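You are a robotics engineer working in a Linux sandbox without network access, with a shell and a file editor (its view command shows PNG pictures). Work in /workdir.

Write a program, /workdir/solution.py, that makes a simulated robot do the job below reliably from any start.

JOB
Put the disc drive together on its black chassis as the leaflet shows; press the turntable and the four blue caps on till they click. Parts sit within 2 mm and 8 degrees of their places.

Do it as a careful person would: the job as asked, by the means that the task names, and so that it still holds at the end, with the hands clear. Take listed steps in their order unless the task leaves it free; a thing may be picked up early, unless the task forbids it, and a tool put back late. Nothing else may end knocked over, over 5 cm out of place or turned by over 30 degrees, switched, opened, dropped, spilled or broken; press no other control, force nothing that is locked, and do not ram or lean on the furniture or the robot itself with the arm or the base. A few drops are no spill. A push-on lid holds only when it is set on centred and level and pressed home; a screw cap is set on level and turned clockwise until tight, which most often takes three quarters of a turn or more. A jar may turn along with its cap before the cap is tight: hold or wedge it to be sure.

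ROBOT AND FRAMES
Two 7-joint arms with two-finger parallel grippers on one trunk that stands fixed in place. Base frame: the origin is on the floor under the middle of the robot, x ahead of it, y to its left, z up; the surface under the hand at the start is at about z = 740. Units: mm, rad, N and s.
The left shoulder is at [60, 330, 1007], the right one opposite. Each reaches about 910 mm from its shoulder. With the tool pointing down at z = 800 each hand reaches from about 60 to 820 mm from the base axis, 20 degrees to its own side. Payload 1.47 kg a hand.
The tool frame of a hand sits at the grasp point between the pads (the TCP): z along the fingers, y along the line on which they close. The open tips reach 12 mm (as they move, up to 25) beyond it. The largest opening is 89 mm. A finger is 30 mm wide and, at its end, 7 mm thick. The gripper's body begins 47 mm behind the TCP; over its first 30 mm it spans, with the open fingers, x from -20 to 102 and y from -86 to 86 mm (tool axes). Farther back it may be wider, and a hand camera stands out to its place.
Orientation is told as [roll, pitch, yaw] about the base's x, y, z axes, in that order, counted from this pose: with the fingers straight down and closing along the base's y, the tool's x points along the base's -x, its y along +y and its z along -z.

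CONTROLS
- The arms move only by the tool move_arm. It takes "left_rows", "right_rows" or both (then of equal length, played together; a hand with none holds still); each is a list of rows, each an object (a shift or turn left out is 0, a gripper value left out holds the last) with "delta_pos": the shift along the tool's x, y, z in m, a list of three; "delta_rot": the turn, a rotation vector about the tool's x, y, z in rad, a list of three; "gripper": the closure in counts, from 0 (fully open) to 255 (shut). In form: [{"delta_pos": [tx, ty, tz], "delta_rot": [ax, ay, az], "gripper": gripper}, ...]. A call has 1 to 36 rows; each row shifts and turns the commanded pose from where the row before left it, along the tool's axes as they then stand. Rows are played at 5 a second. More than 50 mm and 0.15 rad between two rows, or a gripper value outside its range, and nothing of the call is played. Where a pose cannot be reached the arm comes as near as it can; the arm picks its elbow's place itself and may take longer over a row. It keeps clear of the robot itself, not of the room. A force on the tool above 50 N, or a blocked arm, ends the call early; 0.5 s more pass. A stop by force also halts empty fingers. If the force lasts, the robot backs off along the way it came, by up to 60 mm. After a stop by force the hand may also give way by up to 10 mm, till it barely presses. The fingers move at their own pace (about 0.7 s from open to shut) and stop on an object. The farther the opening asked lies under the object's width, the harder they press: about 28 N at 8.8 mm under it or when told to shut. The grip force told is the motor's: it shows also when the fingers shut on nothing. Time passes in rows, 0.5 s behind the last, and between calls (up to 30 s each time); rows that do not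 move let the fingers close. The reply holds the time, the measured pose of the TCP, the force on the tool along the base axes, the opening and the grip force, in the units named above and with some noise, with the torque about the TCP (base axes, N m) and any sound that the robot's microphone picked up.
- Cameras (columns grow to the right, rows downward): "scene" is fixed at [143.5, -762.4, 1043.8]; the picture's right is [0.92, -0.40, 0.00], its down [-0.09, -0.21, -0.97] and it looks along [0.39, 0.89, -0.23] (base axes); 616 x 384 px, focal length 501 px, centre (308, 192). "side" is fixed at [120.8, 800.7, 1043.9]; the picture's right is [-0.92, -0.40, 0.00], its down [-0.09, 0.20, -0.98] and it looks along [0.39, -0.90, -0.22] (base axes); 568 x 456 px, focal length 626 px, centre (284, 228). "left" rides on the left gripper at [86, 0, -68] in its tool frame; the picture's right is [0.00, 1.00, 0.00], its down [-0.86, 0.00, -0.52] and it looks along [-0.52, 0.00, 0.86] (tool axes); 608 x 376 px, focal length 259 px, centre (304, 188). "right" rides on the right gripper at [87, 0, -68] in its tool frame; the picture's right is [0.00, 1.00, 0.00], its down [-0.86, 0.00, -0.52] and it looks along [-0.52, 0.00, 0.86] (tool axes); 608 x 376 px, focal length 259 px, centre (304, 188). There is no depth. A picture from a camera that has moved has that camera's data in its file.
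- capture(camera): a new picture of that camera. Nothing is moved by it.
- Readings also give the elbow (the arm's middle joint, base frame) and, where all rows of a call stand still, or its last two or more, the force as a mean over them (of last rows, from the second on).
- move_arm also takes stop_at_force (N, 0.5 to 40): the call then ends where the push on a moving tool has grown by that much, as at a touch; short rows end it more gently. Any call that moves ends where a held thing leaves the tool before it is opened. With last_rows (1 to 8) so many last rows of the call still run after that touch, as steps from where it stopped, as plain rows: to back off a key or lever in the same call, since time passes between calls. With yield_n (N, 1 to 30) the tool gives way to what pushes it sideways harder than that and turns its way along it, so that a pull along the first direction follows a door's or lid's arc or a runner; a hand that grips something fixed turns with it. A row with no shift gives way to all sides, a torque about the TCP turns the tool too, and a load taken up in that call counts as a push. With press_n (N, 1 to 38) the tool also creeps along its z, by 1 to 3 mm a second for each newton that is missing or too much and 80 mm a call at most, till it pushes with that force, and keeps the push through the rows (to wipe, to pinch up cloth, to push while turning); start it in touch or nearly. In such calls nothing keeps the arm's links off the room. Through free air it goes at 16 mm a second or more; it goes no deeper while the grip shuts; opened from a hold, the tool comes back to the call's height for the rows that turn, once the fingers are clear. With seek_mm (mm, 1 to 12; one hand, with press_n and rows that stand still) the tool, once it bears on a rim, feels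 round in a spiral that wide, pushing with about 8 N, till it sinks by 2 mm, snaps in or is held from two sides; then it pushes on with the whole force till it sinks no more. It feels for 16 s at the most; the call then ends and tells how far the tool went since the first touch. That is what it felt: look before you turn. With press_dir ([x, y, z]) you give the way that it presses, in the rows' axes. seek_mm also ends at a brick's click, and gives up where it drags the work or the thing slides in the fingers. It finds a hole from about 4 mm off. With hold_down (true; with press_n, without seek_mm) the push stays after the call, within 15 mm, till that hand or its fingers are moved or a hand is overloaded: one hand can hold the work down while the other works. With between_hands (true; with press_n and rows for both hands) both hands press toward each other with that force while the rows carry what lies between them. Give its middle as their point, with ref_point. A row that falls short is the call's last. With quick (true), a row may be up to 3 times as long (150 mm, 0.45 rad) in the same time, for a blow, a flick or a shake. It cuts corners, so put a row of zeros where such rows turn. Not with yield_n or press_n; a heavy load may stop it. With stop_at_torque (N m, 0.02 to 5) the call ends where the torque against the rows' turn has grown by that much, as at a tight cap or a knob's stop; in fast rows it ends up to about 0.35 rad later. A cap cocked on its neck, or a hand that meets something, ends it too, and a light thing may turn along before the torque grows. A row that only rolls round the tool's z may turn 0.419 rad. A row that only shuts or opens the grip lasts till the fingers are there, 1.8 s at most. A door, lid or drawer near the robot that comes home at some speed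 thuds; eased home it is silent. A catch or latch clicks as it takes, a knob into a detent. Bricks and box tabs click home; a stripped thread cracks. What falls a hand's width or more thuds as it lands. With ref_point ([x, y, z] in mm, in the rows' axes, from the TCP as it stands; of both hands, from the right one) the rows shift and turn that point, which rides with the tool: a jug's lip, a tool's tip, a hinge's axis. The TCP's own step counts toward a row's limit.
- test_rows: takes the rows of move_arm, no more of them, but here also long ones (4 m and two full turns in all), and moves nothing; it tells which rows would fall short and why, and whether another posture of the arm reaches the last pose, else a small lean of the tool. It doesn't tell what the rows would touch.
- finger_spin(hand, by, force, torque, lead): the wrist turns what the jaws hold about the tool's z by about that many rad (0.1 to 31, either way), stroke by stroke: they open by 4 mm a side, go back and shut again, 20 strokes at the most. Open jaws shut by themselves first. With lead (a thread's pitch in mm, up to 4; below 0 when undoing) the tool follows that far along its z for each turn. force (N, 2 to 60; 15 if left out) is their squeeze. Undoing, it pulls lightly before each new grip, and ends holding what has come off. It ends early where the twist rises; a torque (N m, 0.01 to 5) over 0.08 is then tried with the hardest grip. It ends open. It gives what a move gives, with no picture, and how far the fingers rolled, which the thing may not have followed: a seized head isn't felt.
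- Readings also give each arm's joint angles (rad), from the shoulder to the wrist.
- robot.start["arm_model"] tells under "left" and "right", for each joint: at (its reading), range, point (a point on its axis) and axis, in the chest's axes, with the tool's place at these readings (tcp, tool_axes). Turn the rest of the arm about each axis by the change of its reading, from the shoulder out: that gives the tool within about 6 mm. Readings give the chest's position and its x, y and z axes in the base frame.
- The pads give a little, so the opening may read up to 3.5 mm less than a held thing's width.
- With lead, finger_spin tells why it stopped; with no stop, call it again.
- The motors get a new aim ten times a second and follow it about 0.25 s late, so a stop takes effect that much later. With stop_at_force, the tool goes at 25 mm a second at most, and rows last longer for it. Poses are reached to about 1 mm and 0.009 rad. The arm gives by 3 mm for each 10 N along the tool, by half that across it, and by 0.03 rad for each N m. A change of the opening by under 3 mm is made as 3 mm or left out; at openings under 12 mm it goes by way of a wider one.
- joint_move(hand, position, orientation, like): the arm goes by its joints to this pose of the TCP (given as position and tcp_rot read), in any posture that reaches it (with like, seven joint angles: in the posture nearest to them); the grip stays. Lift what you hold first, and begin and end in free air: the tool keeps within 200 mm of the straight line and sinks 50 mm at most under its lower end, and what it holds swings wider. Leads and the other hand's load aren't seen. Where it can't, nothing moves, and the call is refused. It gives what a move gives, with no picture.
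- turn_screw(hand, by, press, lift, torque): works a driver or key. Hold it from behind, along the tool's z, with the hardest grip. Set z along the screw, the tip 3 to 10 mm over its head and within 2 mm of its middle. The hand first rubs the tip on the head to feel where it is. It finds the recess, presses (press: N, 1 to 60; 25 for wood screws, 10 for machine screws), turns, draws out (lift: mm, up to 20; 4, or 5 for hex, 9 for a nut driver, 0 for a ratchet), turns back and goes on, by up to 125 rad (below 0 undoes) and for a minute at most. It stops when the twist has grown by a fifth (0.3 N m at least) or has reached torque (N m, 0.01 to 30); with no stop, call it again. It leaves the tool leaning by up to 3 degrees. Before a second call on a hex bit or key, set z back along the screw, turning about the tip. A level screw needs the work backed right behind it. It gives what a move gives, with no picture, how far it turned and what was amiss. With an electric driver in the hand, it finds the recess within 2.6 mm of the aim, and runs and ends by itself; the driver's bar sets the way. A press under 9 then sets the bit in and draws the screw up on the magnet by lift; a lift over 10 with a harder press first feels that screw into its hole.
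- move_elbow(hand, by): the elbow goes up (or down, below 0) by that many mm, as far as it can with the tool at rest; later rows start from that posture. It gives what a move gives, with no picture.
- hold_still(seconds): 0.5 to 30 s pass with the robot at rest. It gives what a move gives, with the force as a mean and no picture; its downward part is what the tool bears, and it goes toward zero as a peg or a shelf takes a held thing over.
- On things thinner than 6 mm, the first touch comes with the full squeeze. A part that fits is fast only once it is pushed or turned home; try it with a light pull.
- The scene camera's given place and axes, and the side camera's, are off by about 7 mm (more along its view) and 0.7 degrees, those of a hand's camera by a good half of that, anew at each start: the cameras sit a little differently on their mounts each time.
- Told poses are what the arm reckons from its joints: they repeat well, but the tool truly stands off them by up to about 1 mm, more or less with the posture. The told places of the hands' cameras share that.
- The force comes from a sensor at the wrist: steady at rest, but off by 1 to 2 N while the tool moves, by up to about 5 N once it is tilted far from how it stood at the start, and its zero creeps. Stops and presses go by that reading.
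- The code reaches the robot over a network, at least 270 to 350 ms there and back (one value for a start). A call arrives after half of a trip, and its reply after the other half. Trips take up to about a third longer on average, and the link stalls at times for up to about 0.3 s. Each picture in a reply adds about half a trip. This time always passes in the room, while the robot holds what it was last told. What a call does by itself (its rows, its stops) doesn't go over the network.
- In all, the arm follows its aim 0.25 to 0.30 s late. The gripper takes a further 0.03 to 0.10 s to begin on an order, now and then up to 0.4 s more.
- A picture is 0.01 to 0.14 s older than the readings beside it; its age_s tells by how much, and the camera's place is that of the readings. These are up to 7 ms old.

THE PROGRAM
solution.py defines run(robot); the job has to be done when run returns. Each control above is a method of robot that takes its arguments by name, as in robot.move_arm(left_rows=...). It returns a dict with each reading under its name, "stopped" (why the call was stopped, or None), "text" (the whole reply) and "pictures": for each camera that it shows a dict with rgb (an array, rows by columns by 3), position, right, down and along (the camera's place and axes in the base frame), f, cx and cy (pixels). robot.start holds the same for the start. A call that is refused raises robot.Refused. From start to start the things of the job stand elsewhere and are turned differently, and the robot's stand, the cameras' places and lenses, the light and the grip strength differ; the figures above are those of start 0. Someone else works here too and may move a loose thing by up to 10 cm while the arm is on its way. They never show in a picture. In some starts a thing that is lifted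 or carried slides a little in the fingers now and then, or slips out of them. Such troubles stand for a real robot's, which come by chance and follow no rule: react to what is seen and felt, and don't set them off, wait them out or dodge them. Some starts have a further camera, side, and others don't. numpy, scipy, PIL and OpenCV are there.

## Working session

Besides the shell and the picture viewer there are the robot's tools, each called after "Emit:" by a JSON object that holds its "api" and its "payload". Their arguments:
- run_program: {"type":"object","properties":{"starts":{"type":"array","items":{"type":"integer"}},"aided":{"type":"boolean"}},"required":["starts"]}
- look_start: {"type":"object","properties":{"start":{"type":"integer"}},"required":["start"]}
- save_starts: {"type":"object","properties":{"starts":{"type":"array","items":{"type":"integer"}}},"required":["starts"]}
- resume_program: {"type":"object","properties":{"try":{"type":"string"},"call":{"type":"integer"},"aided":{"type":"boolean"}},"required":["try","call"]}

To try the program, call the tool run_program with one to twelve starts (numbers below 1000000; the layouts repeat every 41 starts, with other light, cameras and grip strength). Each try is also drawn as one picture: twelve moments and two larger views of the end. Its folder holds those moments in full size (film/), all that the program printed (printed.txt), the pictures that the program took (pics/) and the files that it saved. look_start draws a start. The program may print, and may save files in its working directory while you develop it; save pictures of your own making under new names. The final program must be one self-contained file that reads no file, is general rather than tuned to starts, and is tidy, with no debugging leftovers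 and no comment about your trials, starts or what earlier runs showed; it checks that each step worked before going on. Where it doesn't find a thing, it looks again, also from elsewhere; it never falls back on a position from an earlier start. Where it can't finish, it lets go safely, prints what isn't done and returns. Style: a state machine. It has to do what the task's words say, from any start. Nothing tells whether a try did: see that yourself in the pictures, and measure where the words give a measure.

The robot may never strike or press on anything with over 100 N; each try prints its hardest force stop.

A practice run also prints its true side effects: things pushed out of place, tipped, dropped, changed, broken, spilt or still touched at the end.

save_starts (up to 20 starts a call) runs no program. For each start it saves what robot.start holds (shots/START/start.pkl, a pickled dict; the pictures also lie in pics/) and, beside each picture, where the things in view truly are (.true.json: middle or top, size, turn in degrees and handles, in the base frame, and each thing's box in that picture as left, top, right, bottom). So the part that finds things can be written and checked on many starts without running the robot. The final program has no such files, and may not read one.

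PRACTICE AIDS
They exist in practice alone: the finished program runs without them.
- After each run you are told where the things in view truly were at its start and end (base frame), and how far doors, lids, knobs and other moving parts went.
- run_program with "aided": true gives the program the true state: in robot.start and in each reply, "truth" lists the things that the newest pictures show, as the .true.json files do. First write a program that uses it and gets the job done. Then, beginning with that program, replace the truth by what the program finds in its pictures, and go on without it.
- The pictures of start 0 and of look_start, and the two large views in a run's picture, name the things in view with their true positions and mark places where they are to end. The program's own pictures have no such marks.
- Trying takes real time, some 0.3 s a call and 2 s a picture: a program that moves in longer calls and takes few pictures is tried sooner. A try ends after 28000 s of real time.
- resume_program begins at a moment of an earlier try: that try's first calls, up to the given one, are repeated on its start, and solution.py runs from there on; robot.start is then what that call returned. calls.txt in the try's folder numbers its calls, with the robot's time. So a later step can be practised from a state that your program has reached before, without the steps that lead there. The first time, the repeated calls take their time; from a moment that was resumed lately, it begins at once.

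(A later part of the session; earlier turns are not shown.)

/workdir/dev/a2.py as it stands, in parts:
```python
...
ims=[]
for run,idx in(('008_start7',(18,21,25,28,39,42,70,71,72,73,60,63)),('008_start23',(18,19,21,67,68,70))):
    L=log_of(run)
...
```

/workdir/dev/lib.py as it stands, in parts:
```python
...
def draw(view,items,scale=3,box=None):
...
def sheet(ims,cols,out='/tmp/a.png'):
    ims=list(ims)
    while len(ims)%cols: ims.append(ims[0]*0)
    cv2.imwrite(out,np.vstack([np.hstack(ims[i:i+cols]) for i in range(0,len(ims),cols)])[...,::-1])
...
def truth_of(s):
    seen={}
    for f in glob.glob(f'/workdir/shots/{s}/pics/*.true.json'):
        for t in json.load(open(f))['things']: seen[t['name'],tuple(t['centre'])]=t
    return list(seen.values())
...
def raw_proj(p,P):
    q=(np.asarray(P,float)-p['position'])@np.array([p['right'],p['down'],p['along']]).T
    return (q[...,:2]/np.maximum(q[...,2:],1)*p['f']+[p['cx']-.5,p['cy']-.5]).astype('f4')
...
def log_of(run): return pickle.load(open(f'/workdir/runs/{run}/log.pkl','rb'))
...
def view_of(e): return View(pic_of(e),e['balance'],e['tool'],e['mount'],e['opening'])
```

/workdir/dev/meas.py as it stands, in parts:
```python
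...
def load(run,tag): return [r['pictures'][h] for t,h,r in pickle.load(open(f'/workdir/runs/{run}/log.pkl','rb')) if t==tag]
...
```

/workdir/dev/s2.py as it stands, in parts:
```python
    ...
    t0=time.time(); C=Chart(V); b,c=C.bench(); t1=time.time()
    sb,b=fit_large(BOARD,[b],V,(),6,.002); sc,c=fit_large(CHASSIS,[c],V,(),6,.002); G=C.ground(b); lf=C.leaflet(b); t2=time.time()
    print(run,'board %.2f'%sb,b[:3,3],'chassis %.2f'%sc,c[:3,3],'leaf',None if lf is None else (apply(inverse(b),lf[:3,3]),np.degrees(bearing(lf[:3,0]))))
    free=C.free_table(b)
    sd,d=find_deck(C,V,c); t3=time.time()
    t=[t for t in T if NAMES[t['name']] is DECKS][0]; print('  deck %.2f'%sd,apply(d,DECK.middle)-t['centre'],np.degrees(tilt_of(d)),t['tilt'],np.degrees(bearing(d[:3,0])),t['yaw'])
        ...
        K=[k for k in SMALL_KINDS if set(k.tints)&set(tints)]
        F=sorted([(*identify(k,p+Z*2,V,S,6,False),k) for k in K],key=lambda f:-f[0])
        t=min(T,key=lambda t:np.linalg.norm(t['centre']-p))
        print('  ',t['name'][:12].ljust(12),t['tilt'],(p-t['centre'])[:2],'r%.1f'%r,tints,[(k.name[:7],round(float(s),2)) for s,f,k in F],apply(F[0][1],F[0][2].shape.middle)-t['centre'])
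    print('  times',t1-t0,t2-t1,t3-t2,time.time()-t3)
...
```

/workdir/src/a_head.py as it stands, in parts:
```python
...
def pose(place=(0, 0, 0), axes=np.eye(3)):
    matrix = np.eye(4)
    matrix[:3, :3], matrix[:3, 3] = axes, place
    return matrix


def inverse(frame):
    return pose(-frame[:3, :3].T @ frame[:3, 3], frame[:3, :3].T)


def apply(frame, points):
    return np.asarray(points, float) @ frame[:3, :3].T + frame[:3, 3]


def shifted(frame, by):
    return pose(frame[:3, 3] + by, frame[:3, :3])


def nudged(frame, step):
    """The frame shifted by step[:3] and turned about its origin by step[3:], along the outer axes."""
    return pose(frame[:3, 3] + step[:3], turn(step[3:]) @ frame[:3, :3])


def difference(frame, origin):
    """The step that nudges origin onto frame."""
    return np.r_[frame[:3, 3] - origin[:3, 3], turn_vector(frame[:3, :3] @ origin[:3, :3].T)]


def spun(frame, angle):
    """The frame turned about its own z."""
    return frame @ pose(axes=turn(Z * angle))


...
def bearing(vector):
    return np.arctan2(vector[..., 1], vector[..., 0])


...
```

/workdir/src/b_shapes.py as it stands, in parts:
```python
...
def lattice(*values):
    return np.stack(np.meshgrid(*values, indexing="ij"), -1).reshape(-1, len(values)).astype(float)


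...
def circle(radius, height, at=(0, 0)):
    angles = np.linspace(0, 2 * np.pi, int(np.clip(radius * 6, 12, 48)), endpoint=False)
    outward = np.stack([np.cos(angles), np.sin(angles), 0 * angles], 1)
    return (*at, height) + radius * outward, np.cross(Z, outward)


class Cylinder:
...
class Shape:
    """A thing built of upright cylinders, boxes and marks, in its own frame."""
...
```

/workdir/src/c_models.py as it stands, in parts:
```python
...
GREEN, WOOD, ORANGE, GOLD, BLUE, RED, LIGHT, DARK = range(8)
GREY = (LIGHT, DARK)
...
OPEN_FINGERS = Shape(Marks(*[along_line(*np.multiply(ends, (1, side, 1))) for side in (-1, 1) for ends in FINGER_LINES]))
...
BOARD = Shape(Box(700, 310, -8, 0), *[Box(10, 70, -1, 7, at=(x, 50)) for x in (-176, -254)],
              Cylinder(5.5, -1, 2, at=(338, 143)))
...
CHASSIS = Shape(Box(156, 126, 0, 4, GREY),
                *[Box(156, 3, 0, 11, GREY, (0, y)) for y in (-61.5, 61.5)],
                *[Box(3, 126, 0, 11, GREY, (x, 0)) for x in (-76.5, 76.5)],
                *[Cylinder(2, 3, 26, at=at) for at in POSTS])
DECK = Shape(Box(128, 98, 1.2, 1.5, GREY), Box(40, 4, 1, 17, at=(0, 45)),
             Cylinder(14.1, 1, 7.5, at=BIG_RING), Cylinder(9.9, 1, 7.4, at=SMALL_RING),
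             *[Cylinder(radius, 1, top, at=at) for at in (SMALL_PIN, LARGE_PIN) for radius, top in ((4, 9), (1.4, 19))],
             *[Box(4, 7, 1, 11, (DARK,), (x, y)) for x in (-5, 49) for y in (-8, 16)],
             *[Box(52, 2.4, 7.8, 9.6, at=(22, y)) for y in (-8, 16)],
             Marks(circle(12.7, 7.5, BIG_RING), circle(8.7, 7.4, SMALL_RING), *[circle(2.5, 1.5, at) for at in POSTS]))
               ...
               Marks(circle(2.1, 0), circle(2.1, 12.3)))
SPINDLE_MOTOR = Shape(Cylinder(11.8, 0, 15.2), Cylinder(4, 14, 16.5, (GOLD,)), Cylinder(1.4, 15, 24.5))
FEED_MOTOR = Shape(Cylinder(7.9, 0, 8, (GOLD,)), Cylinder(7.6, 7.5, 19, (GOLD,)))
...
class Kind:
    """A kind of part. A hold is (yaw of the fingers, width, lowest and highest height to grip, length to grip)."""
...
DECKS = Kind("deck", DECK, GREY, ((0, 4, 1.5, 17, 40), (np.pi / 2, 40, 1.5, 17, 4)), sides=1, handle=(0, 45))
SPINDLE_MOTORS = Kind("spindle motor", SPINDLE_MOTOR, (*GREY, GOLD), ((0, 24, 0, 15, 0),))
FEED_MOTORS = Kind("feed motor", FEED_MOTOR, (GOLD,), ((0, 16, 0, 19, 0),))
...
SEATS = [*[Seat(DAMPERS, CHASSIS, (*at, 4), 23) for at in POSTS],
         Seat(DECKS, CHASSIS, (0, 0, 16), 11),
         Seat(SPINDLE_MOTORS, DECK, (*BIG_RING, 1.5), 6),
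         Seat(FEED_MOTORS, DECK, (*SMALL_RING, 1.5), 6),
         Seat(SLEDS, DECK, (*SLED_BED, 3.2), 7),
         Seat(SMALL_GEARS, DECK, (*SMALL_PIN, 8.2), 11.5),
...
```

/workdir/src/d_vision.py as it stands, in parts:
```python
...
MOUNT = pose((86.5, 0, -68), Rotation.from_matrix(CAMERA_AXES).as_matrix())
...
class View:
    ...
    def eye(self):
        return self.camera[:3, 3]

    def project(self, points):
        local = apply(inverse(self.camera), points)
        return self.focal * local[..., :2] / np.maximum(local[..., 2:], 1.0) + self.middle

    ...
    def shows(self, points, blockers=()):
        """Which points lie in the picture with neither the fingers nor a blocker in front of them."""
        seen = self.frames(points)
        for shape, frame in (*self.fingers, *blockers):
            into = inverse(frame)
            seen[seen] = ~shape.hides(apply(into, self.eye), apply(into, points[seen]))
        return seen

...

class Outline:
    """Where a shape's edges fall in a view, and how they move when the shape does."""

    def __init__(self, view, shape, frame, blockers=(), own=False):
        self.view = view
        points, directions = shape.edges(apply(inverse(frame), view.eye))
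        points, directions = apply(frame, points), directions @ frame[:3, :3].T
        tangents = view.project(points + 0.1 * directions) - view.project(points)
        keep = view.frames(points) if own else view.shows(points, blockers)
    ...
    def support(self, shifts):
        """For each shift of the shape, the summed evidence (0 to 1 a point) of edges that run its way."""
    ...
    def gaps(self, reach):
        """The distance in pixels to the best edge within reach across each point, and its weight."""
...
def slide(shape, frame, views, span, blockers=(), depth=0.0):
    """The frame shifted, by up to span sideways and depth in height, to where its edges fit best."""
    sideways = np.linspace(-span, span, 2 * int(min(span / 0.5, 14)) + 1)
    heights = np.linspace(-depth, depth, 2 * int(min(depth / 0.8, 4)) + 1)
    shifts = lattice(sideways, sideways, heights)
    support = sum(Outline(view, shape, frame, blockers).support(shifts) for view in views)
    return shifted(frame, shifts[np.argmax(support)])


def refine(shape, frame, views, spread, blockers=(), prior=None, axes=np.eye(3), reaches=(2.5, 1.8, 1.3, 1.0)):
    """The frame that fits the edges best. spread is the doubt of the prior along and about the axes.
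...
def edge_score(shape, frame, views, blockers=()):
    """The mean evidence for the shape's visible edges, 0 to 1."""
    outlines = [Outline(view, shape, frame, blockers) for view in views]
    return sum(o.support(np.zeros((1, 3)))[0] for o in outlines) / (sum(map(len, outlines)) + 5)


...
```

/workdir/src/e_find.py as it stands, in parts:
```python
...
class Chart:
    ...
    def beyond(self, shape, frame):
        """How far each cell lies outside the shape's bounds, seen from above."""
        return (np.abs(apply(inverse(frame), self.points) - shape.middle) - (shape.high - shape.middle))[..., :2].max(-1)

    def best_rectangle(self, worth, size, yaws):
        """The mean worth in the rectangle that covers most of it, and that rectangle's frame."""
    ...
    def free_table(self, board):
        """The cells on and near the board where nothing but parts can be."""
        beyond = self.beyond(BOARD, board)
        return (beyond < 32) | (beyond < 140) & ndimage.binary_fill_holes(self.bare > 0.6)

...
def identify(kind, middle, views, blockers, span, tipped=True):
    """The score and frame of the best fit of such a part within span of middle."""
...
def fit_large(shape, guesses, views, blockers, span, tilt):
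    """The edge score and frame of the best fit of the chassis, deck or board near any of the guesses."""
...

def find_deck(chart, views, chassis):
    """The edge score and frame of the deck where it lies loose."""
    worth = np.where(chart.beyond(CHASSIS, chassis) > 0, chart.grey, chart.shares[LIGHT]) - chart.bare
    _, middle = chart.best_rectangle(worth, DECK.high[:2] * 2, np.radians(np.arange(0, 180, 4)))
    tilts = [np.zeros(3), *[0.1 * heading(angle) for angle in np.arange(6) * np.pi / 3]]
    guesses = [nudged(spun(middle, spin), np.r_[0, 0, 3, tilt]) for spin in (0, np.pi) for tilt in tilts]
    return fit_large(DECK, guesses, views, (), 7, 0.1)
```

View /tmp/a.png

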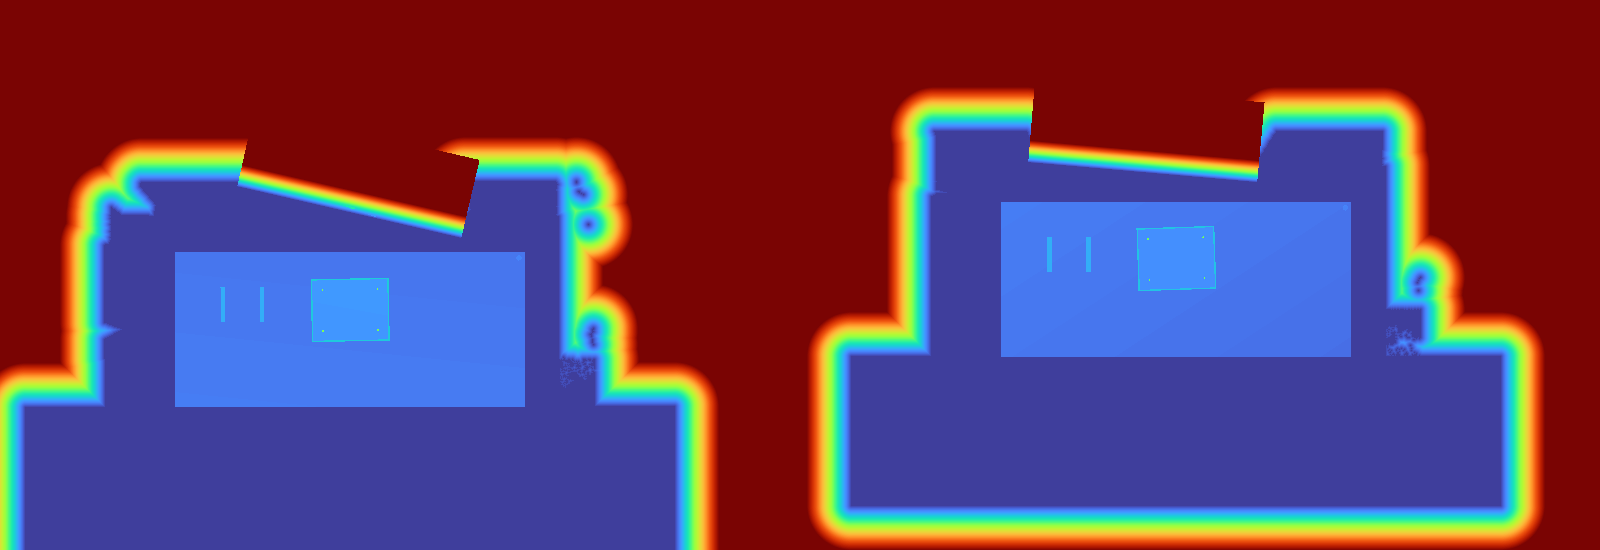

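```bash
cd /workdir/dev; cat > /tmp/t.py <<'E'
exec(open('/workdir/dev/lib.py').read())
for run in ('009_start45','009_start46','009_start54','009_start56','008_start7','008_start23'):
    L=log_of(run)
    for arm,i in (('left',0),('right',3)):
        m=[e['mount'] for e in L if e['arm']==arm][-1]; c=L[i+3]['chassis']; V=[view_of({**e,'mount':m}) for e in L[i:i+3]]
        print(run,arm,difference(m,MOUNT)*[1,1,1,1e3,1e3,1e3],c[:3,3],np.degrees(bearing(c[:3,0])).round(2),'e',[round(float(edge_score(CHASSIS,c,[v])),2) for v in V],[round(float(Outline(v,OPEN_FINGERS,v.tool,own=True).support(np.zeros((1,3)))[0]),1) for v in V])
        if run=='009_start56' and arm=='right':
            ims=[]
            for v in V:
                im=draw(v,[(CHASSIS,c)],2)
                for u in (Outline(v,OPEN_FINGERS,v.tool,own=True).pixels+.5)*2: cv2.circle(im,tuple(np.int32(u)),1,(0,255,255),-1)
                ims.append(im)
            sheet(ims[1:],1)
E
rm -f /tmp/a.png; python /tmp/t.py
```

```text
009_start45 left [ 5.14  0.52  0.   -6.96  5.55  0.81] [531.12  49.5  748.24] -90.18 e [0.59, 0.61, 0.61] [63.5, 70.5, 63.6]
009_start45 right [ 3.12 -1.86  0.78  5.75  0.61 -5.68] [530.65  50.12 747.87] -89.78 e [0.58, 0.6, 0.66] [64.0, 72.7, 71.2]
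009_start46 left [-1.22 -0.46 -2.4  -4.63  3.22  5.37] [530.57  49.88 747.78] -90.1 e [0.64, 0.6, 0.59] [61.6, 70.7, 66.1]
009_start46 right [ 2.29  2.61  2.28  3.81 -2.21 -1.83] [530.37  49.49 747.86] -90.04 e [0.54, 0.56, 0.56] [69.4, 58.4, 59.4]
009_start54 left [-6.1   1.42  6.91 -5.46  0.58 -2.36] [580.92 100.17 747.88] -89.85 e [0.65, 0.61, 0.64] [67.6, 64.1, 64.6]
009_start54 right [ 1.82  2.41 -4.56 -5.7   5.56 -3.14] [581.26 100.1  748.03] -89.98 e [0.59, 0.56, 0.61] [66.9, 66.5, 69.0]
009_start56 left [ 0.64 -1.28  1.97  2.68 -8.72  2.7 ] [681.39  49.59 747.91] -89.96 e [0.61, 0.61, 0.63] [63.4, 63.5, 68.6]
009_start56 right [0. 0. 0. 0. 0. 0.] [681.39  49.59 747.91] -89.96 e [0.24, 0.41, 0.37] [28.4, 26.8, 26.6]
008_start7 left [-4.81 -0.18  3.66  5.54 -1.9   3.29] [ 581.19 -100.87  749.12] -90.12 e [0.58, 0.66, 0.64] [66.6, 65.7, 68.2]
008_start7 right [ 4.7  -0.32 -7.68  4.9   1.42 -8.07] [580.66 -99.93 747.83] -89.89 e [0.59, 0.52, 0.61] [69.0, 61.6, 64.6]
008_start23 left [  2.33  -2.96  -7.43 -10.8    2.47  -4.2 ] [530.37  50.34 747.71] -90.05 e [0.65, 0.64, 0.65] [68.8, 66.2, 71.5]
008_start23 right [ 3.4   1.41 -8.42  0.65 -1.64  0.22] [530.93  49.92 748.5 ] -89.99 e [0.58, 0.6, 0.64] [74.0, 64.5, 70.5]
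```

View /tmp/a.png

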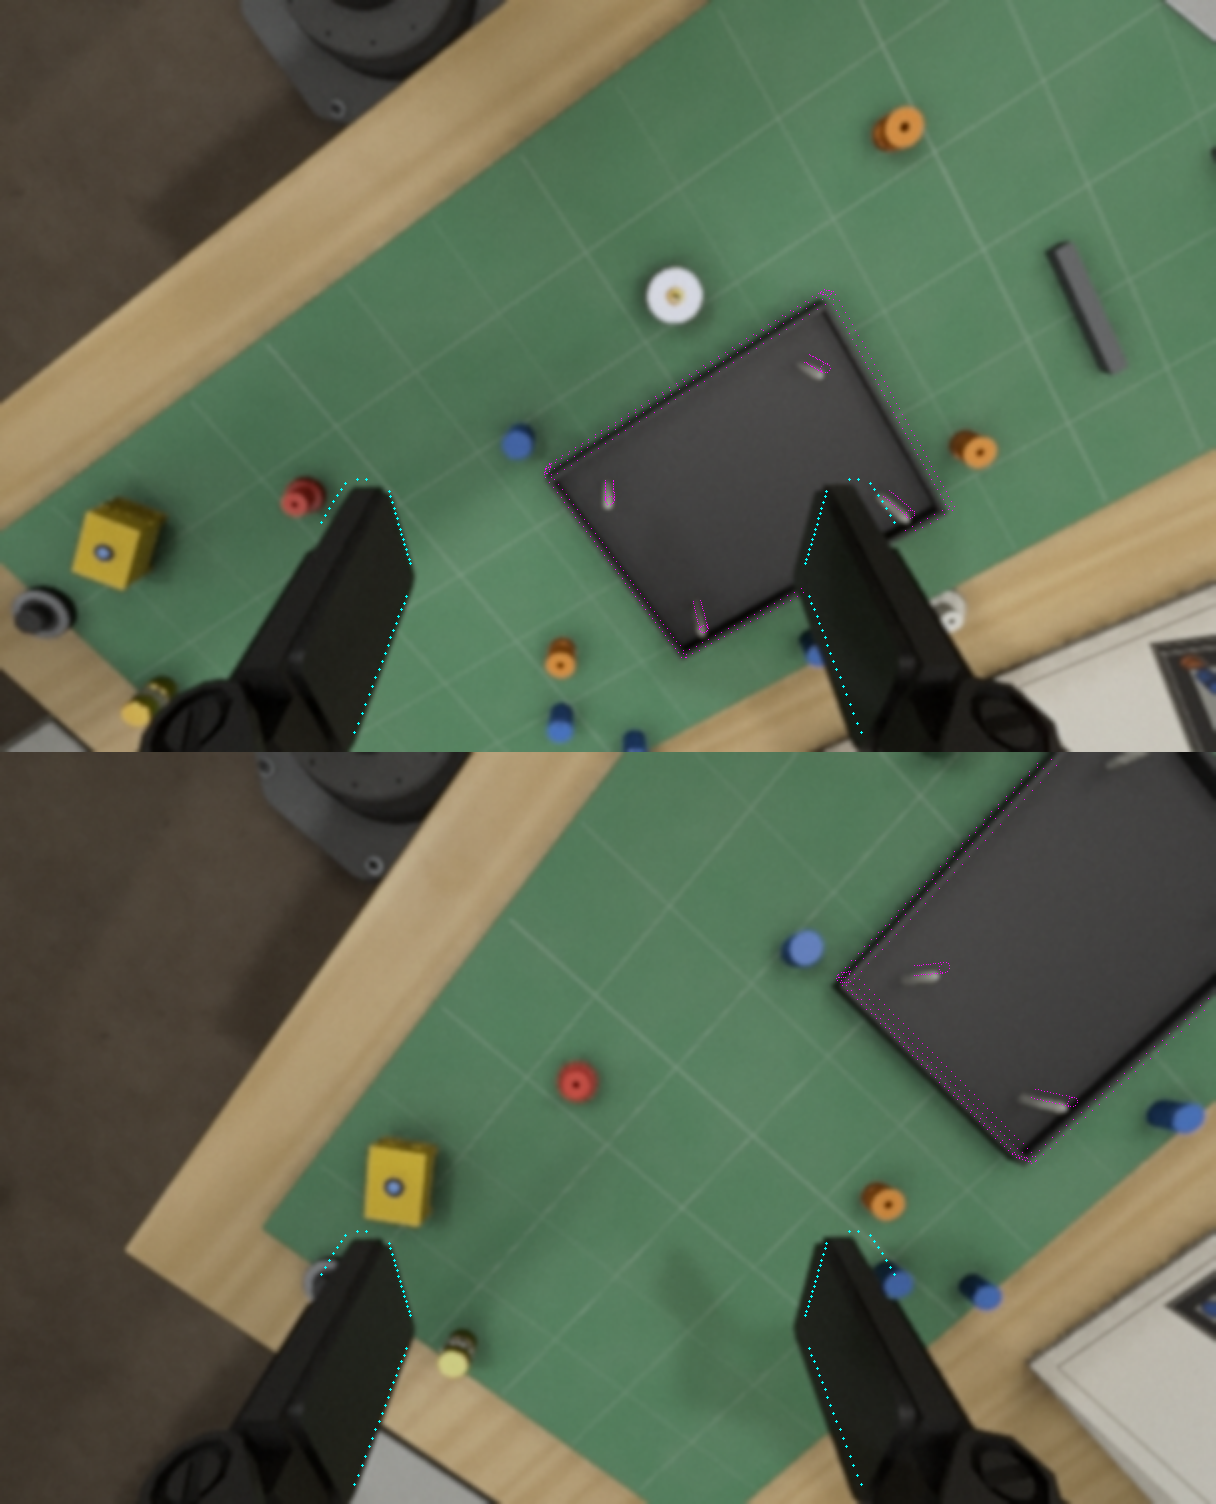

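```bash
cd /workdir; python - <<'E'
p='src/d_vision.py'; s=open(p).read()
s=s.replace("2 * int(min(span / 0.5, 14)) + 1","2 * int(min(span / 0.75, 14)) + 1").replace("2 * int(min(depth / 0.8, 4)) + 1","2 * int(min(depth / 1.3, 4)) + 1")
s=s.replace('''class Outline:''','''def showing(views, point, count=4):
    """The views that show the point best."""
    return sorted((view for view in views if view.shows(point[None])[0]),
                  key=lambda view: np.linalg.norm(view.eye - point) + 0.3 * np.linalg.norm(view.project(point) - view.middle))[:count]


class Outline:''')
open(p,'w').write(s)
p='src/c_models.py'; s=open(p).read()
s=s.replace("SPINDLE_MOTOR = Shape(Cylinder(11.8, 0, 15.2), Cylinder(4, 14, 16.5, (GOLD,)), Cylinder(1.4, 15, 24.5))",
"SPINDLE_MOTOR = Shape(Cylinder(11.8, 0, 15.2, (*GREY, GREEN, WOOD)), Cylinder(4, 14, 16.5, (GOLD, WOOD)), Cylinder(1.4, 15, 24.5))")
s=s.replace("Kind(\"spindle motor\", SPINDLE_MOTOR, (*GREY, GOLD)","Kind(\"spindle motor\", SPINDLE_MOTOR, GREY")
open(p,'w').write(s)
p='src/e_find.py'; s=open(p).read()
s=s.replace('''def find_deck(chart, views, chassis):
    """The edge score and frame of the deck where it lies loose."""
    worth = np.where(chart.beyond(CHASSIS, chassis) > 0, chart.grey, chart.shares[LIGHT]) - chart.bare
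    _, middle = chart.best_rectangle(worth, DECK.high[:2] * 2, np.radians(np.arange(0, 180, 4)))
''','''def find_deck(chart, views, chassis, free):
    """The edge score and frame of the deck where it lies loose."""
    worth = np.where(chart.beyond(CHASSIS, chassis) > 3, chart.grey, chart.shares[LIGHT]) * free - chart.bare
    _, middle = chart.best_rectangle(worth, DECK.high[:2] * 2, np.radians(np.arange(0, 180, 4)))
''').replace("return fit_large(DECK, guesses, views, (), 7, 0.1)","return fit_large(DECK, guesses, showing(views, middle[:3, 3]), (), 7, 0.1)")
s=s.replace('''        return (beyond < 32) | (beyond < 140) & ndimage.binary_fill_holes(self.bare > 0.6)''','''        patches, _ = ndimage.label(ndimage.binary_opening(self.bare > 0.6, iterations=2) | (beyond < 32))
        return (beyond < 140) & ndimage.binary_fill_holes(patches == patches.flat[beyond.argmin()])''')
open(p,'w').write(s)
p='dev/s2.py'; s=open(p).read()
s=s.replace("find_deck(C,V,c)","find_deck(C,V,c,free)").replace("fit_large(CHASSIS,[c],V,(),6,.002)","fit_large(CHASSIS,[spun(c,a) for a in np.radians([-3,-1.5,0,1.5,3])],showing(V,c[:3,3]),(),6,.002)").replace("identify(k,p+Z*2,V,","identify(k,p+Z*2,showing(V,p),")
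s=s.replace("        print('  ',t['name']","        if r<6 or len(K)>1 or F[0][0]<.7: print('  ',t['name']").replace("free&(","(C.beyond(BOARD,b)<140)&free&(")
open(p,'w').write(s)
E
cd dev; python s2.py 009_start54 009_start45 009_start46 008_start7 008_start23 | cut -c1-170
```

```text
009_start54 board 0.44 [541.05 100.04 747.67] chassis 0.61 [581.1  100.02 748.01] leaf (array([ -0.69, 237.08,  -7.01]), np.float64(-102.96147863437726))
  deck 0.67 [-0.32 -0.06  0.08] 4.520090182634915 4 -65.77380097753783 -66.0
   laser sled   0 [ 5. -1.] r17.6 [3] [('sled', 0.93), ('feed mo', 0.33)] [-0.01  0.08  1.11]
   turntable    0 [0. 0.] r15.2 [6 7] [('turntab', 0.93), ('spindle', 0.62), ('large g', 0.41)] [-0.16 -0.37 -0.02]
   large gear   0 [-1.  0.] r13.2 [6] [('large g', 0.94), ('spindle', 0.74), ('turntab', 0.47)] [-0.09 -0.06  1.24]
   spindle moto 0 [-4. -1.] r10.0 [6] [('spindle', 0.98), ('large g', 0.62), ('turntab', 0.34)] [-0.   -0.21  0.59]
   feed motor   0 [-1.  1.] r6.0 [1 3] [('feed mo', 0.69), ('sled', 0.01)] [0.45 0.   0.62]
  times 2.179095983505249 2.4236741065979004 6.079870700836182 5.049634695053101
009_start45 board 0.45 [491.09  50.41 747.57] chassis 0.57 [531.05  49.81 748.24] leaf (array([ 50.67, 222.94,  -7.69]), np.float64(-85.02181788202238))
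  deck 0.59 [ 0.32 -0.05  0.91] 6.629803419432072 6 86.4770777341777 87.0
   laser sled   0 [ 5. -4.] r20.0 [3] [('sled', 0.88), ('feed mo', 0.25)] [-0.43  0.7   2.14]
   turntable    0 [1. 1.] r14.0 [6 7] [('turntab', 0.9), ('spindle', 0.62), ('large g', 0.39)] [0.15 0.36 0.19]
   large gear   0 [0. 1.] r14.0 [6] [('large g', 0.86), ('spindle', 0.68), ('turntab', 0.47)] [ 0.47 -0.05  1.77]
   spindle moto 0 [2. 3.] r8.8 [6] [('spindle', 0.86), ('large g', 0.54), ('turntab', 0.35)] [ 0.52  0.35 -0.44]
   feed motor   0 [-1. -1.] r7.2 [3] [('feed mo', 0.75), ('sled', -0.02)] [-0.09 -0.43  0.53]
  times 1.7929654121398926 2.073857069015503 7.4342498779296875 6.33675742149353
009_start46 board 0.42 [490.43  50.02 747.51] chassis 0.60 [530.5   49.78 747.74] leaf (array([  4.66, 217.68,  -6.82]), np.float64(-78.05004356937245))
  deck 0.62 [-0.37 -0.66  0.5 ] 4.270435396196329 4 -59.524125280450065 -60.0
   laser sled   0 [ 0. -2.] r16.0 [3] [('sled', 0.98), ('feed mo', 0.21)] [-0.71 -0.27  1.3 ]
   turntable    0 [-1.  0.] r15.6 [6 7] [('turntab', 0.95), ('spindle', 0.63), ('large g', 0.4)] [-1.21  0.14 -0.28]
   large gear   0 [ 0. -1.] r14.0 [6] [('large g', 0.81), ('spindle', 0.69), ('turntab', 0.47)] [-0.68 -0.36  1.08]
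   spindle moto 0 [ 0. -4.] r10.4 [6] [('spindle', 0.97), ('large g', 0.6), ('turntab', 0.36)] [-0.82 -0.33  0.08]
   feed motor   0 [ 0. -1.] r8.4 [3] [('feed mo', 0.78), ('sled', 0.03)] [-0.96 -0.21  0.26]
  times 2.1482717990875244 2.530543565750122 7.014103412628174 5.69356632232666
008_start7 board 0.43 [541.44 -99.85 747.92] chassis 0.61 [ 581.29 -100.38  748.33] leaf (array([ 19.19, 230.64,  -8.09]), np.float64(-99.08333075532437))
  deck 0.63 [ 0.77 -0.17  0.72] 0.6064200752439567 0 90.49491460817919 91.0
   laser sled   0 [ 0. -1.] r14.8 [3] [('sled', 0.9), ('feed mo', 0.25)] [-0.19 -0.19  1.59]
   turntable    0 [1. 0.] r14.4 [6 7] [('turntab', 0.94), ('spindle', 0.59), ('large g', 0.34)] [-0.24 -0.03  0.44]
   large gear   0 [-1.  0.] r13.2 [6] [('large g', 0.86), ('spindle', 0.62), ('turntab', 0.45)] [-0.06 -0.1   1.24]
   feed motor   0 [ 0. -1.] r8.8 [3] [('feed mo', 0.66), ('sled', 0.1)] [-0.07 -0.48  1.47]
   spindle moto 0 [-6. -2.] r8.4 [1 6] [('spindle', 0.78), ('large g', 0.25), ('turntab', 0.21)] [ 0.   -0.39  0.35]
  times 1.9458177089691162 2.3593432903289795 7.725613355636597 5.705718517303467
008_start23 board 0.45 [490.87  49.82 747.84] chassis 0.60 [531.07  50.09 748.06] leaf (array([-54.55, 229.24,  -7.69]), np.float64(-98.93579779636922))
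  deck 0.68 [-0.54 -0.05  0.06] 0.17014037064238915 0 64.20553329518545 64.0
   laser sled   0 [ 2. -6.] r16.4 [3] [('sled', 0.9), ('feed mo', 0.39)] [-0.14 -0.48  1.64]
   turntable    0 [ 0. -1.] r14.4 [6 7] [('turntab', 0.99), ('spindle', 0.61), ('large g', 0.37)] [-0.05 -0.37 -0.15]
   large gear   0 [0. 0.] r13.2 [6] [('large g', 0.91), ('spindle', 0.67), ('turntab', 0.47)] [-0.15 -0.38  1.65]
   spindle moto 0 [ 2. -2.] r10.8 [6] [('spindle', 1.0), ('large g', 0.44), ('turntab', 0.3)] [ 0.09 -0.39  0.38]
   retaining ca 0 [-2. -2.] r8.8 [4 6] [('cap', 0.91), ('spindle', 0.39), ('large g', 0.2), ('turntab', 0.15)] [-1.8  -1.46 -3.01]
   feed motor   0 [0. 0.] r4.4 [2 3] [('feed mo', 0.71), ('damper', 0.25), ('sled', 0.09)] [ 0.12 -0.15  2.19]
  times 2.124349355697632 2.3964874744415283 7.917933225631714 5.3996992111206055
```

```bash
cd /workdir/dev; cat > h1.py <<'E'
from lib import *
ims=[]
def slipfit(kind,view,held):
    shape=kind.shape; frame=view.tool@held; across=view.tool[:3,1]; axes=np.array([np.cross(across,Z),across,Z]).T
    centre=pose(shape.middle); out=[]
    shifts=lattice(np.arange(-5,5.1,.5),[0],np.arange(-6,1.1,.75))@axes.T
    for pitch in np.radians(np.arange(-24,25,4)):
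        f=nudged(frame@centre,np.r_[0,0,0,across*pitch])@inverse(centre); o=Outline(view,shape,f); s=o.support(shifts)/(len(o)+5)
        f=refine(shape,shifted(f,shifts[s.argmax()]),[view],(1,.15,1,.005,.04,.01),axes=axes,reaches=(1.3,1))
        out.append((edge_score(shape,f,[view]),difference(f@centre,frame@centre)@np.kron(np.eye(2),axes),f))
    f0=refine(shape,frame,[view],(.5,.15,.2,.005,.01,.01),axes=axes)
    return edge_score(shape,f0,[view]),max(out,key=lambda o:o[0]),f0
for run in sys.argv[1:]:
    L=log_of(run)
    for i,e in enumerate(L):
        if e['state']=='insert' and L[i-1]['state']=='pick':
            k=SEATS[e['seat']].kind; v=view_of(e); s0,(s,d,f),f0=slipfit(k,v,e['held'])
            print(run[4:],i,k.name[:8].ljust(8),'%.2f %.2f'%(s0,s),d[[0,2]],round(np.degrees(d[4])),'***' if s-s0>.03 else '')
            if s-s0>.03:
                for g in (f0,f):
                    w=view_of(e); w.rgb=255*(w.rgb/255)**.6; ims.append(draw(w,[(k.shape,g)],5,(300,300)))
sheet(ims[:24],6)
E
rm -f /tmp/a.png; python h1.py 008_start7 009_start45 009_start46 009_start54 | paste - - 
```

```text
start7 23 damper   0.26 0.31 [ 4.93 -5.07] -1 ***	start7 30 damper   0.36 0.40 [0.06 0.11] -8 ***
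start7 37 damper   0.26 0.29 [ 3.54 -3.65] -1 	start7 44 damper   0.18 0.29 [ 3.43 -4.4 ] -12 ***
start7 51 deck     0.63 0.64 [ 0.36 -0.7 ] 0 	start7 58 spindle  0.43 0.44 [-1.14  0.32] 0 
start7 65 feed mot 0.42 0.46 [ 2.87 -3.05] 2 ***	start7 75 sled     0.55 0.59 [ 1.34 -1.93] -1 ***
start7 82 small ge 0.39 0.42 [-1.97  0.95] 6 	start45 23 damper   0.40 0.42 [ 2.46 -2.98] 0 
start45 30 damper   0.35 0.38 [ 3.21 -6.04] -18 ***	start45 37 damper   0.27 0.31 [ 5.13 -4.36] 0 ***
start45 47 damper   0.32 0.36 [ 4.44 -3.81] 0 ***	start45 60 deck     0.55 0.55 [-0.05 -0.51] 0 
start45 67 spindle  0.48 0.48 [-0.74  0.37] -3 	start45 77 feed mot 0.48 0.49 [ 4.76 -4.15] 3 
start45 85 sled     0.64 0.65 [ 1.11 -1.34] -1 	start45 92 small ge 0.30 0.32 [ 3.48 -2.83] -1 
start45 99 large ge 0.43 0.44 [ 1.49 -1.4 ] 0 	start45 106 turntabl 0.46 0.48 [ 0.9  -1.35] 3 
start45 126 cap      0.36 0.40 [ 2.   -2.17] 6 ***	start46 23 damper   0.36 0.42 [ 4.02 -5.1 ] 0 ***
start46 30 damper   0.34 0.39 [ 2.28 -5.88] -23 ***	start46 51 damper   0.28 0.31 [ 4.52 -5.11] -1 ***
start46 58 damper   0.23 0.27 [ 5.07 -4.5 ] 0 ***	start46 68 deck     0.57 0.57 [-0.01  0.06] 0 
start46 75 spindle  0.57 0.59 [ 1.91 -2.15] -3 	start46 82 feed mot 0.44 0.45 [ 2.85 -2.77] 1 
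start46 89 sled     0.54 0.55 [ 0.42 -0.51] 0 	start46 96 small ge 0.42 0.42 [ 0.64 -0.27] -3 
start46 103 large ge 0.48 0.49 [ 2.85 -2.7 ] 0 	start46 110 turntabl 0.41 0.44 [ 1.11 -1.8 ] 1 ***
start46 117 cap      0.25 0.32 [ 3.92 -3.65] 3 ***	start46 124 cap      0.33 0.36 [ 2.47 -2.32] 2 
start46 131 cap      0.31 0.38 [-1.48 -5.85] -16 ***	start46 138 cap      0.35 0.38 [ 4.81 -4.36] 3 
start54 23 damper   0.42 0.47 [ 1.35 -6.04] -26 ***	start54 30 damper   0.37 0.41 [ 2.56 -3.  ] -3 ***
start54 37 damper   0.31 0.36 [ 4.06 -5.09] 0 ***	start54 44 damper   0.40 0.45 [ 3.46 -4.36] 0 ***
start54 52 deck     0.61 0.61 [-0.13  0.19] 0 	start54 59 spindle  0.67 0.67 [ 0.26 -0.2 ] 0 
start54 66 feed mot 0.52 0.53 [ 3.91 -4.14] 2 	start54 73 sled     0.62 0.63 [ 0.48 -0.59] 0 
start54 80 small ge 0.51 0.54 [ 1.82 -2.  ] 0 	start54 87 large ge 0.35 0.36 [-0.78  0.77] 3 
start54 94 turntabl 0.53 0.54 [ 1.89 -2.16] -1 	start54 101 cap      0.35 0.38 [ 3.6  -3.62] 4 ***
start54 108 cap      0.40 0.42 [ 1.8  -2.01] 0 	start54 115 cap      0.50 0.52 [ 2.28 -2.67] 6 
start54 123 cap      0.33 0.37 [ 2.99 -3.58] 6 ***	
```

View /tmp/a.png

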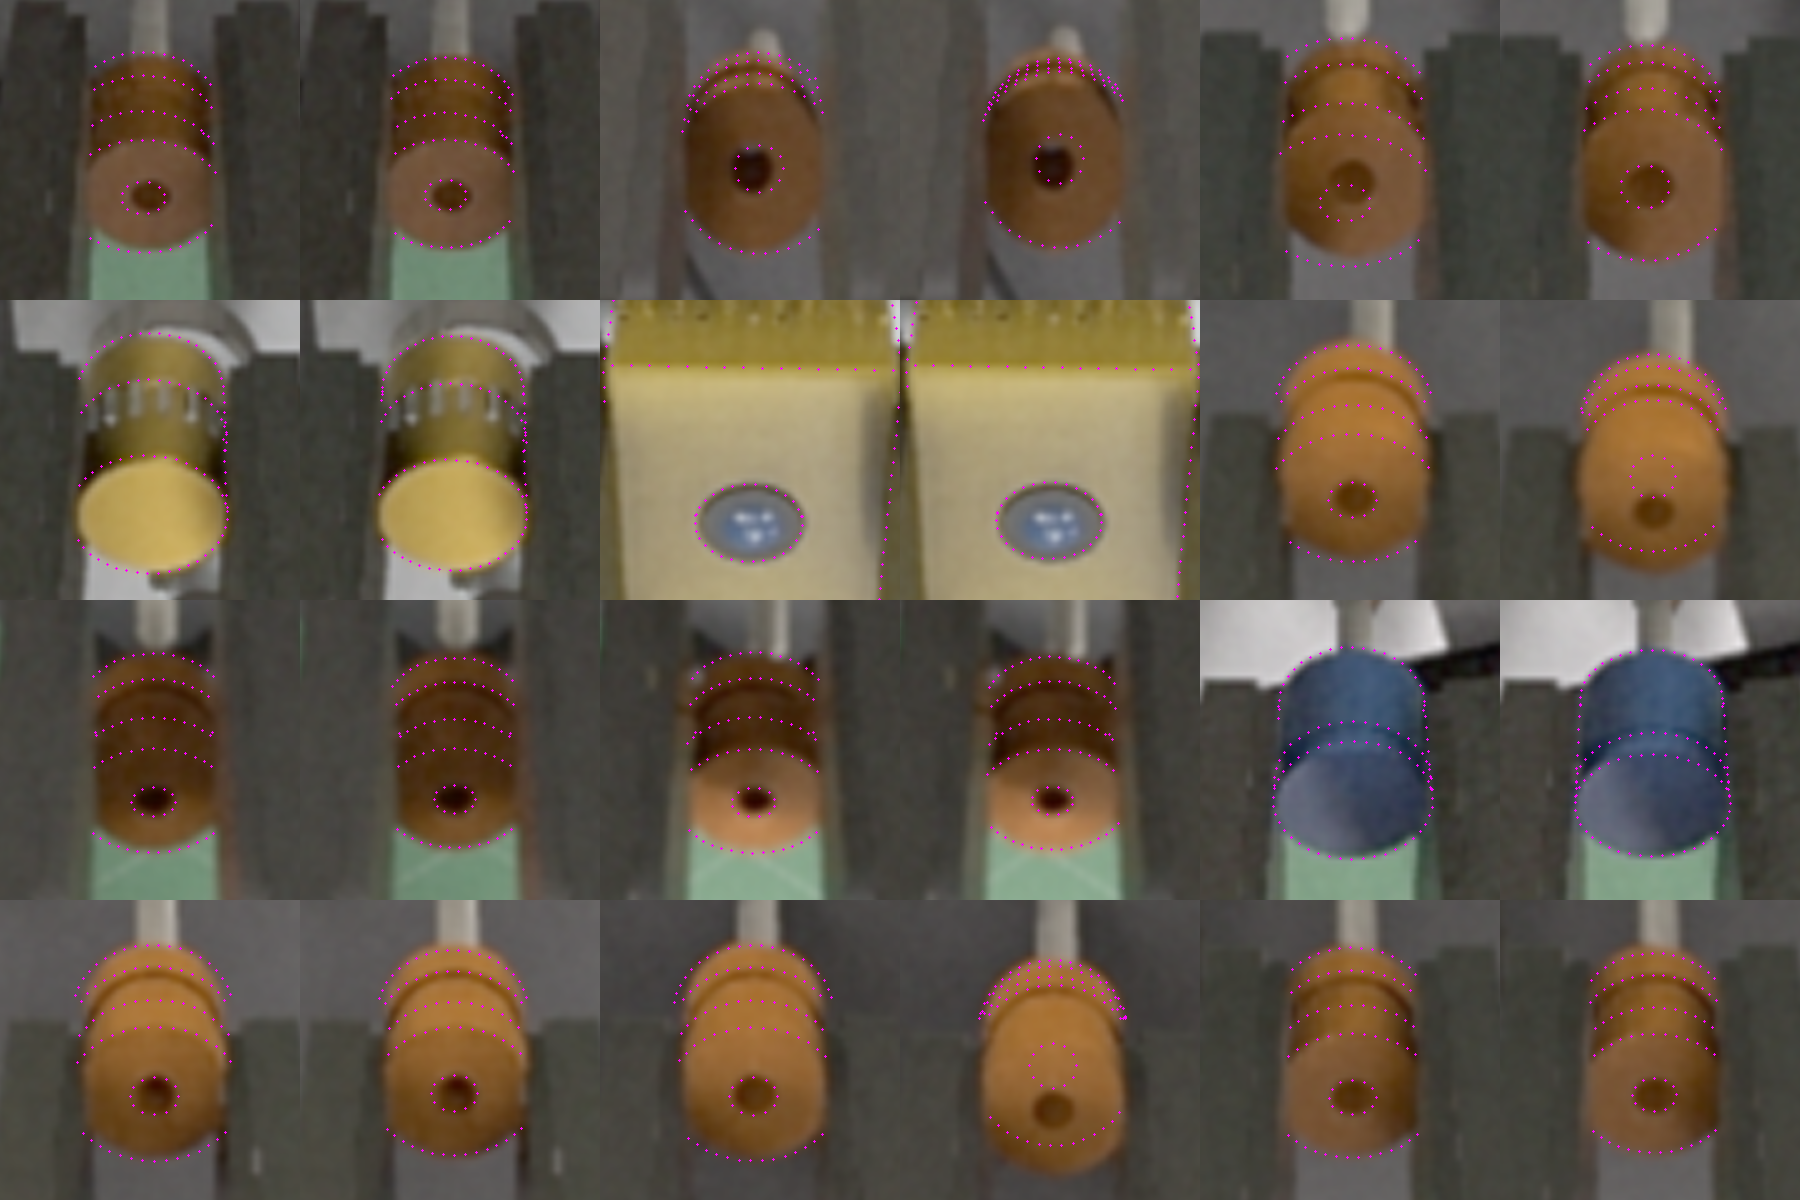

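```bash
cd /workdir/dev; cat > h2.py <<'E'
from lib import *
for run in sys.argv[1:]:
    L=log_of(run); out=[]
    for i,e in enumerate(L):
        if e['state']=='insert' and L[i-1]['state']=='pick':
            k=SEATS[e['seat']].kind; V=[view_of(L[i-1]),view_of(e)]
            def stat(shift=np.zeros(3),pitch=0):
                c=pose(k.shape.middle); H=[e['held'],nudged(e['held']@c,np.r_[shift,0,pitch,0])@inverse(c)]
                O=[Outline(v,k.shape,v.tool@h) for v,h in zip(V,H)]
                if len(O[0])!=len(O[1]):
                    o=O[1]; O[0]=Outline(V[0],k.shape,V[0].tool@H[0]); 
                    j=np.linalg.norm(apply(inverse(V[0].tool@H[0]),O[0].points)[:,None]-apply(inverse(V[1].tool@H[1]),o.points),axis=2); keep=j.min(1)<.2; j=j.argmin(1)[keep]
                else: keep=j=slice(None)
                (g1,w1),(g2,w2)=[o.gaps(4) for o in O]; g1,w1,g2,w2=g1[keep],w1[keep],g2[j],w2[j]
                w=w1*w2
                return (w*(np.abs(g1-g2)<.8)).sum()/w.sum()
            out.append('%d %s %.2f(%.2f %.2f %.2f) w%.1f'%(i,k.name[:4],stat(),stat(np.array([0,0,2.])),stat(np.array([-3,0,3.]),.2),stat(pitch=.15),L[i-1]['opening']-e['opening']))
    print(run,' | '.join(out))
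E
python h2.py 008_start7 008_start23 009_start45 009_start46 009_start54 009_start56
```

```text
008_start7 23 damp 0.83(0.05 0.26 0.60) w0.0 | 30 damp 0.70(0.27 0.52 0.37) w0.0 | 37 damp 0.86(0.10 0.23 0.43) w0.0 | 44 damp 0.38(0.21 0.48 0.34) w0.6 | 51 deck 0.73(0.36 0.33 0.41) w0.0 | 58 spin 0.59(0.41 0.34 0.36) w0.0 | 65 feed 0.68(0.20 0.66 0.52) w0.0 | 75 sled 0.95(0.30 0.44 0.41) w0.0 | 82 smal 0.88(0.14 0.34 0.30) w0.0
008_start23 23 damp 0.82(0.20 0.36 0.46) w0.0 | 30 damp 0.92(0.10 0.29 0.57) w0.0 | 37 damp 0.89(0.17 0.31 0.74) w0.0 | 44 damp 0.79(0.23 0.40 0.60) w0.0 | 51 deck 0.62(0.41 0.35 0.35) w0.0 | 58 spin 0.95(0.39 0.44 0.58) w0.0 | 65 feed 0.82(0.24 0.58 0.57) w0.0
009_start45 23 damp 0.86(0.17 0.30 0.62) w0.0 | 30 damp 0.85(0.08 0.27 0.59) w0.7 | 37 damp 0.86(0.13 0.30 0.63) w0.0 | 47 damp 0.90(0.14 0.34 0.53) w0.0 | 60 deck 0.50(0.46 0.31 0.38) w0.0 | 67 spin 0.75(0.37 0.36 0.48) w0.0 | 77 feed 0.71(0.22 0.36 0.56) w0.0 | 85 sled 0.95(0.23 0.33 0.38) w0.0 | 92 smal 0.78(0.18 0.35 0.42) w0.0 | 99 larg 0.89(0.22 0.42 0.27) w0.0 | 106 turn 0.84(0.10 0.08 0.27) w0.0 | 126 cap 0.61(0.28 0.40 0.57) w0.0
009_start46 23 damp 0.84(0.20 0.35 0.51) w0.0 | 30 damp 0.82(0.26 0.28 0.63) w0.0 | 51 damp 0.94(0.07 0.20 0.53) w0.5 | 58 damp 0.89(0.25 0.40 0.69) w0.0 | 68 deck 0.85(0.34 0.37 0.39) w0.0 | 75 spin 0.87(0.33 0.41 0.55) w0.0 | 82 feed 0.79(0.15 0.28 0.46) w0.0 | 89 sled 0.96(0.19 0.34 0.41) w0.0 | 96 smal 0.85(0.03 0.64 0.58) w0.0 | 103 larg 0.90(0.23 0.39 0.41) w0.0 | 110 turn 0.86(0.05 0.05 0.18) w0.0 | 117 cap 0.78(0.31 0.34 0.66) w0.0 | 124 cap 0.73(0.24 0.35 0.73) w0.0 | 131 cap 0.67(0.10 0.34 0.28) w0.0 | 138 cap 0.65(0.28 0.24 0.47) w0.0
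009_start54 23 damp 0.95(0.13 0.41 0.62) w0.0 | 30 damp 0.90(0.15 0.32 0.50) w0.0 | 37 damp 0.90(0.12 0.34 0.58) w0.0 | 44 damp 0.87(0.12 0.31 0.51) w0.0 | 52 deck 0.88(0.36 0.34 0.35) w0.0 | 59 spin 0.77(0.34 0.44 0.42) w0.0 | 66 feed 0.88(0.24 0.48 0.55) w0.0 | 73 sled 0.98(0.21 0.30 0.24) w0.0 | 80 smal 0.89(0.11 0.47 0.51) w0.0 | 87 larg 0.78(0.46 0.43 0.59) w0.0 | 94 turn 0.74(0.12 0.14 0.19) w0.0 | 101 cap 0.73(0.44 0.41 0.59) w0.0 | 108 cap 0.64(0.19 0.20 0.51) w0.0 | 115 cap 0.77(0.27 0.35 0.56) w0.0 | 123 cap 0.68(0.39 0.54 0.61) w0.0
009_start56 21 damp 0.77(0.05 0.40 0.52) w0.0 | 28 damp 0.88(0.17 0.34 0.63) w0.0 | 35 damp 0.88(0.11 0.40 0.62) w0.0 | 45 damp 0.78(0.08 0.33 0.45) w0.0 | 59 deck 0.62(0.40 0.36 0.43) w0.0 | 69 spin 0.71(0.36 0.44 0.53) w0.0
```

```bash
cd /workdir/dev; cat > /tmp/t.py <<'E'
exec(open('/workdir/dev/lib.py').read())
L=pickle.load(open('/workdir/runs/006_start27/log.pkl','rb'))
T=[t for t in truth_of(27) if t.get('tilt',0)>80]; ims=[]
for t in T:
    got=[]
    for tag,hand,r in L:
        for n,p in r.get('pictures',{}).items():
            if n!=hand: continue
            u=raw_proj(p,t['centre']); d=np.linalg.norm(np.array(p['position'])-t['centre'])
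            if 30<u[0]<578 and 30<u[1]<346 and d<200:
                h=int(259*20/d); x,y=np.int32(u); im=cv2.copyMakeBorder(p['rgb'],99,99,99,99,0)[y+99-h:y+99+h,x+99-h:x+99+h]; got.append(cv2.resize(im,(300,300),interpolation=cv2.INTER_CUBIC))
    ims+=(got+[got[0]*0]*4)[:4]
for run in ('009_start46','009_start54','008_start23'):
    L=log_of(run)
    for e in L:
        if e['state'] in('examine','pick') and SEATS[e['seat']].kind is FEED_MOTORS and len(ims)<24:
            v=view_of(e); c=e['thing'][:3,3]+9*Z; u=v.project(c); h=int(259*20/np.linalg.norm(v.eye-c)); x,y=np.int32(u)
            ims.append(cv2.resize(cv2.copyMakeBorder(v.rgb.clip(0,255).astype('u1'),99,99,99,99,0)[y+99-h:y+99+h,x+99-h:x+99+h],(300,300),interpolation=cv2.INTER_CUBIC))
sheet(ims[:20],4)
E
rm -f /tmp/a.png; python /tmp/t.py
```

```text
(no output)
```

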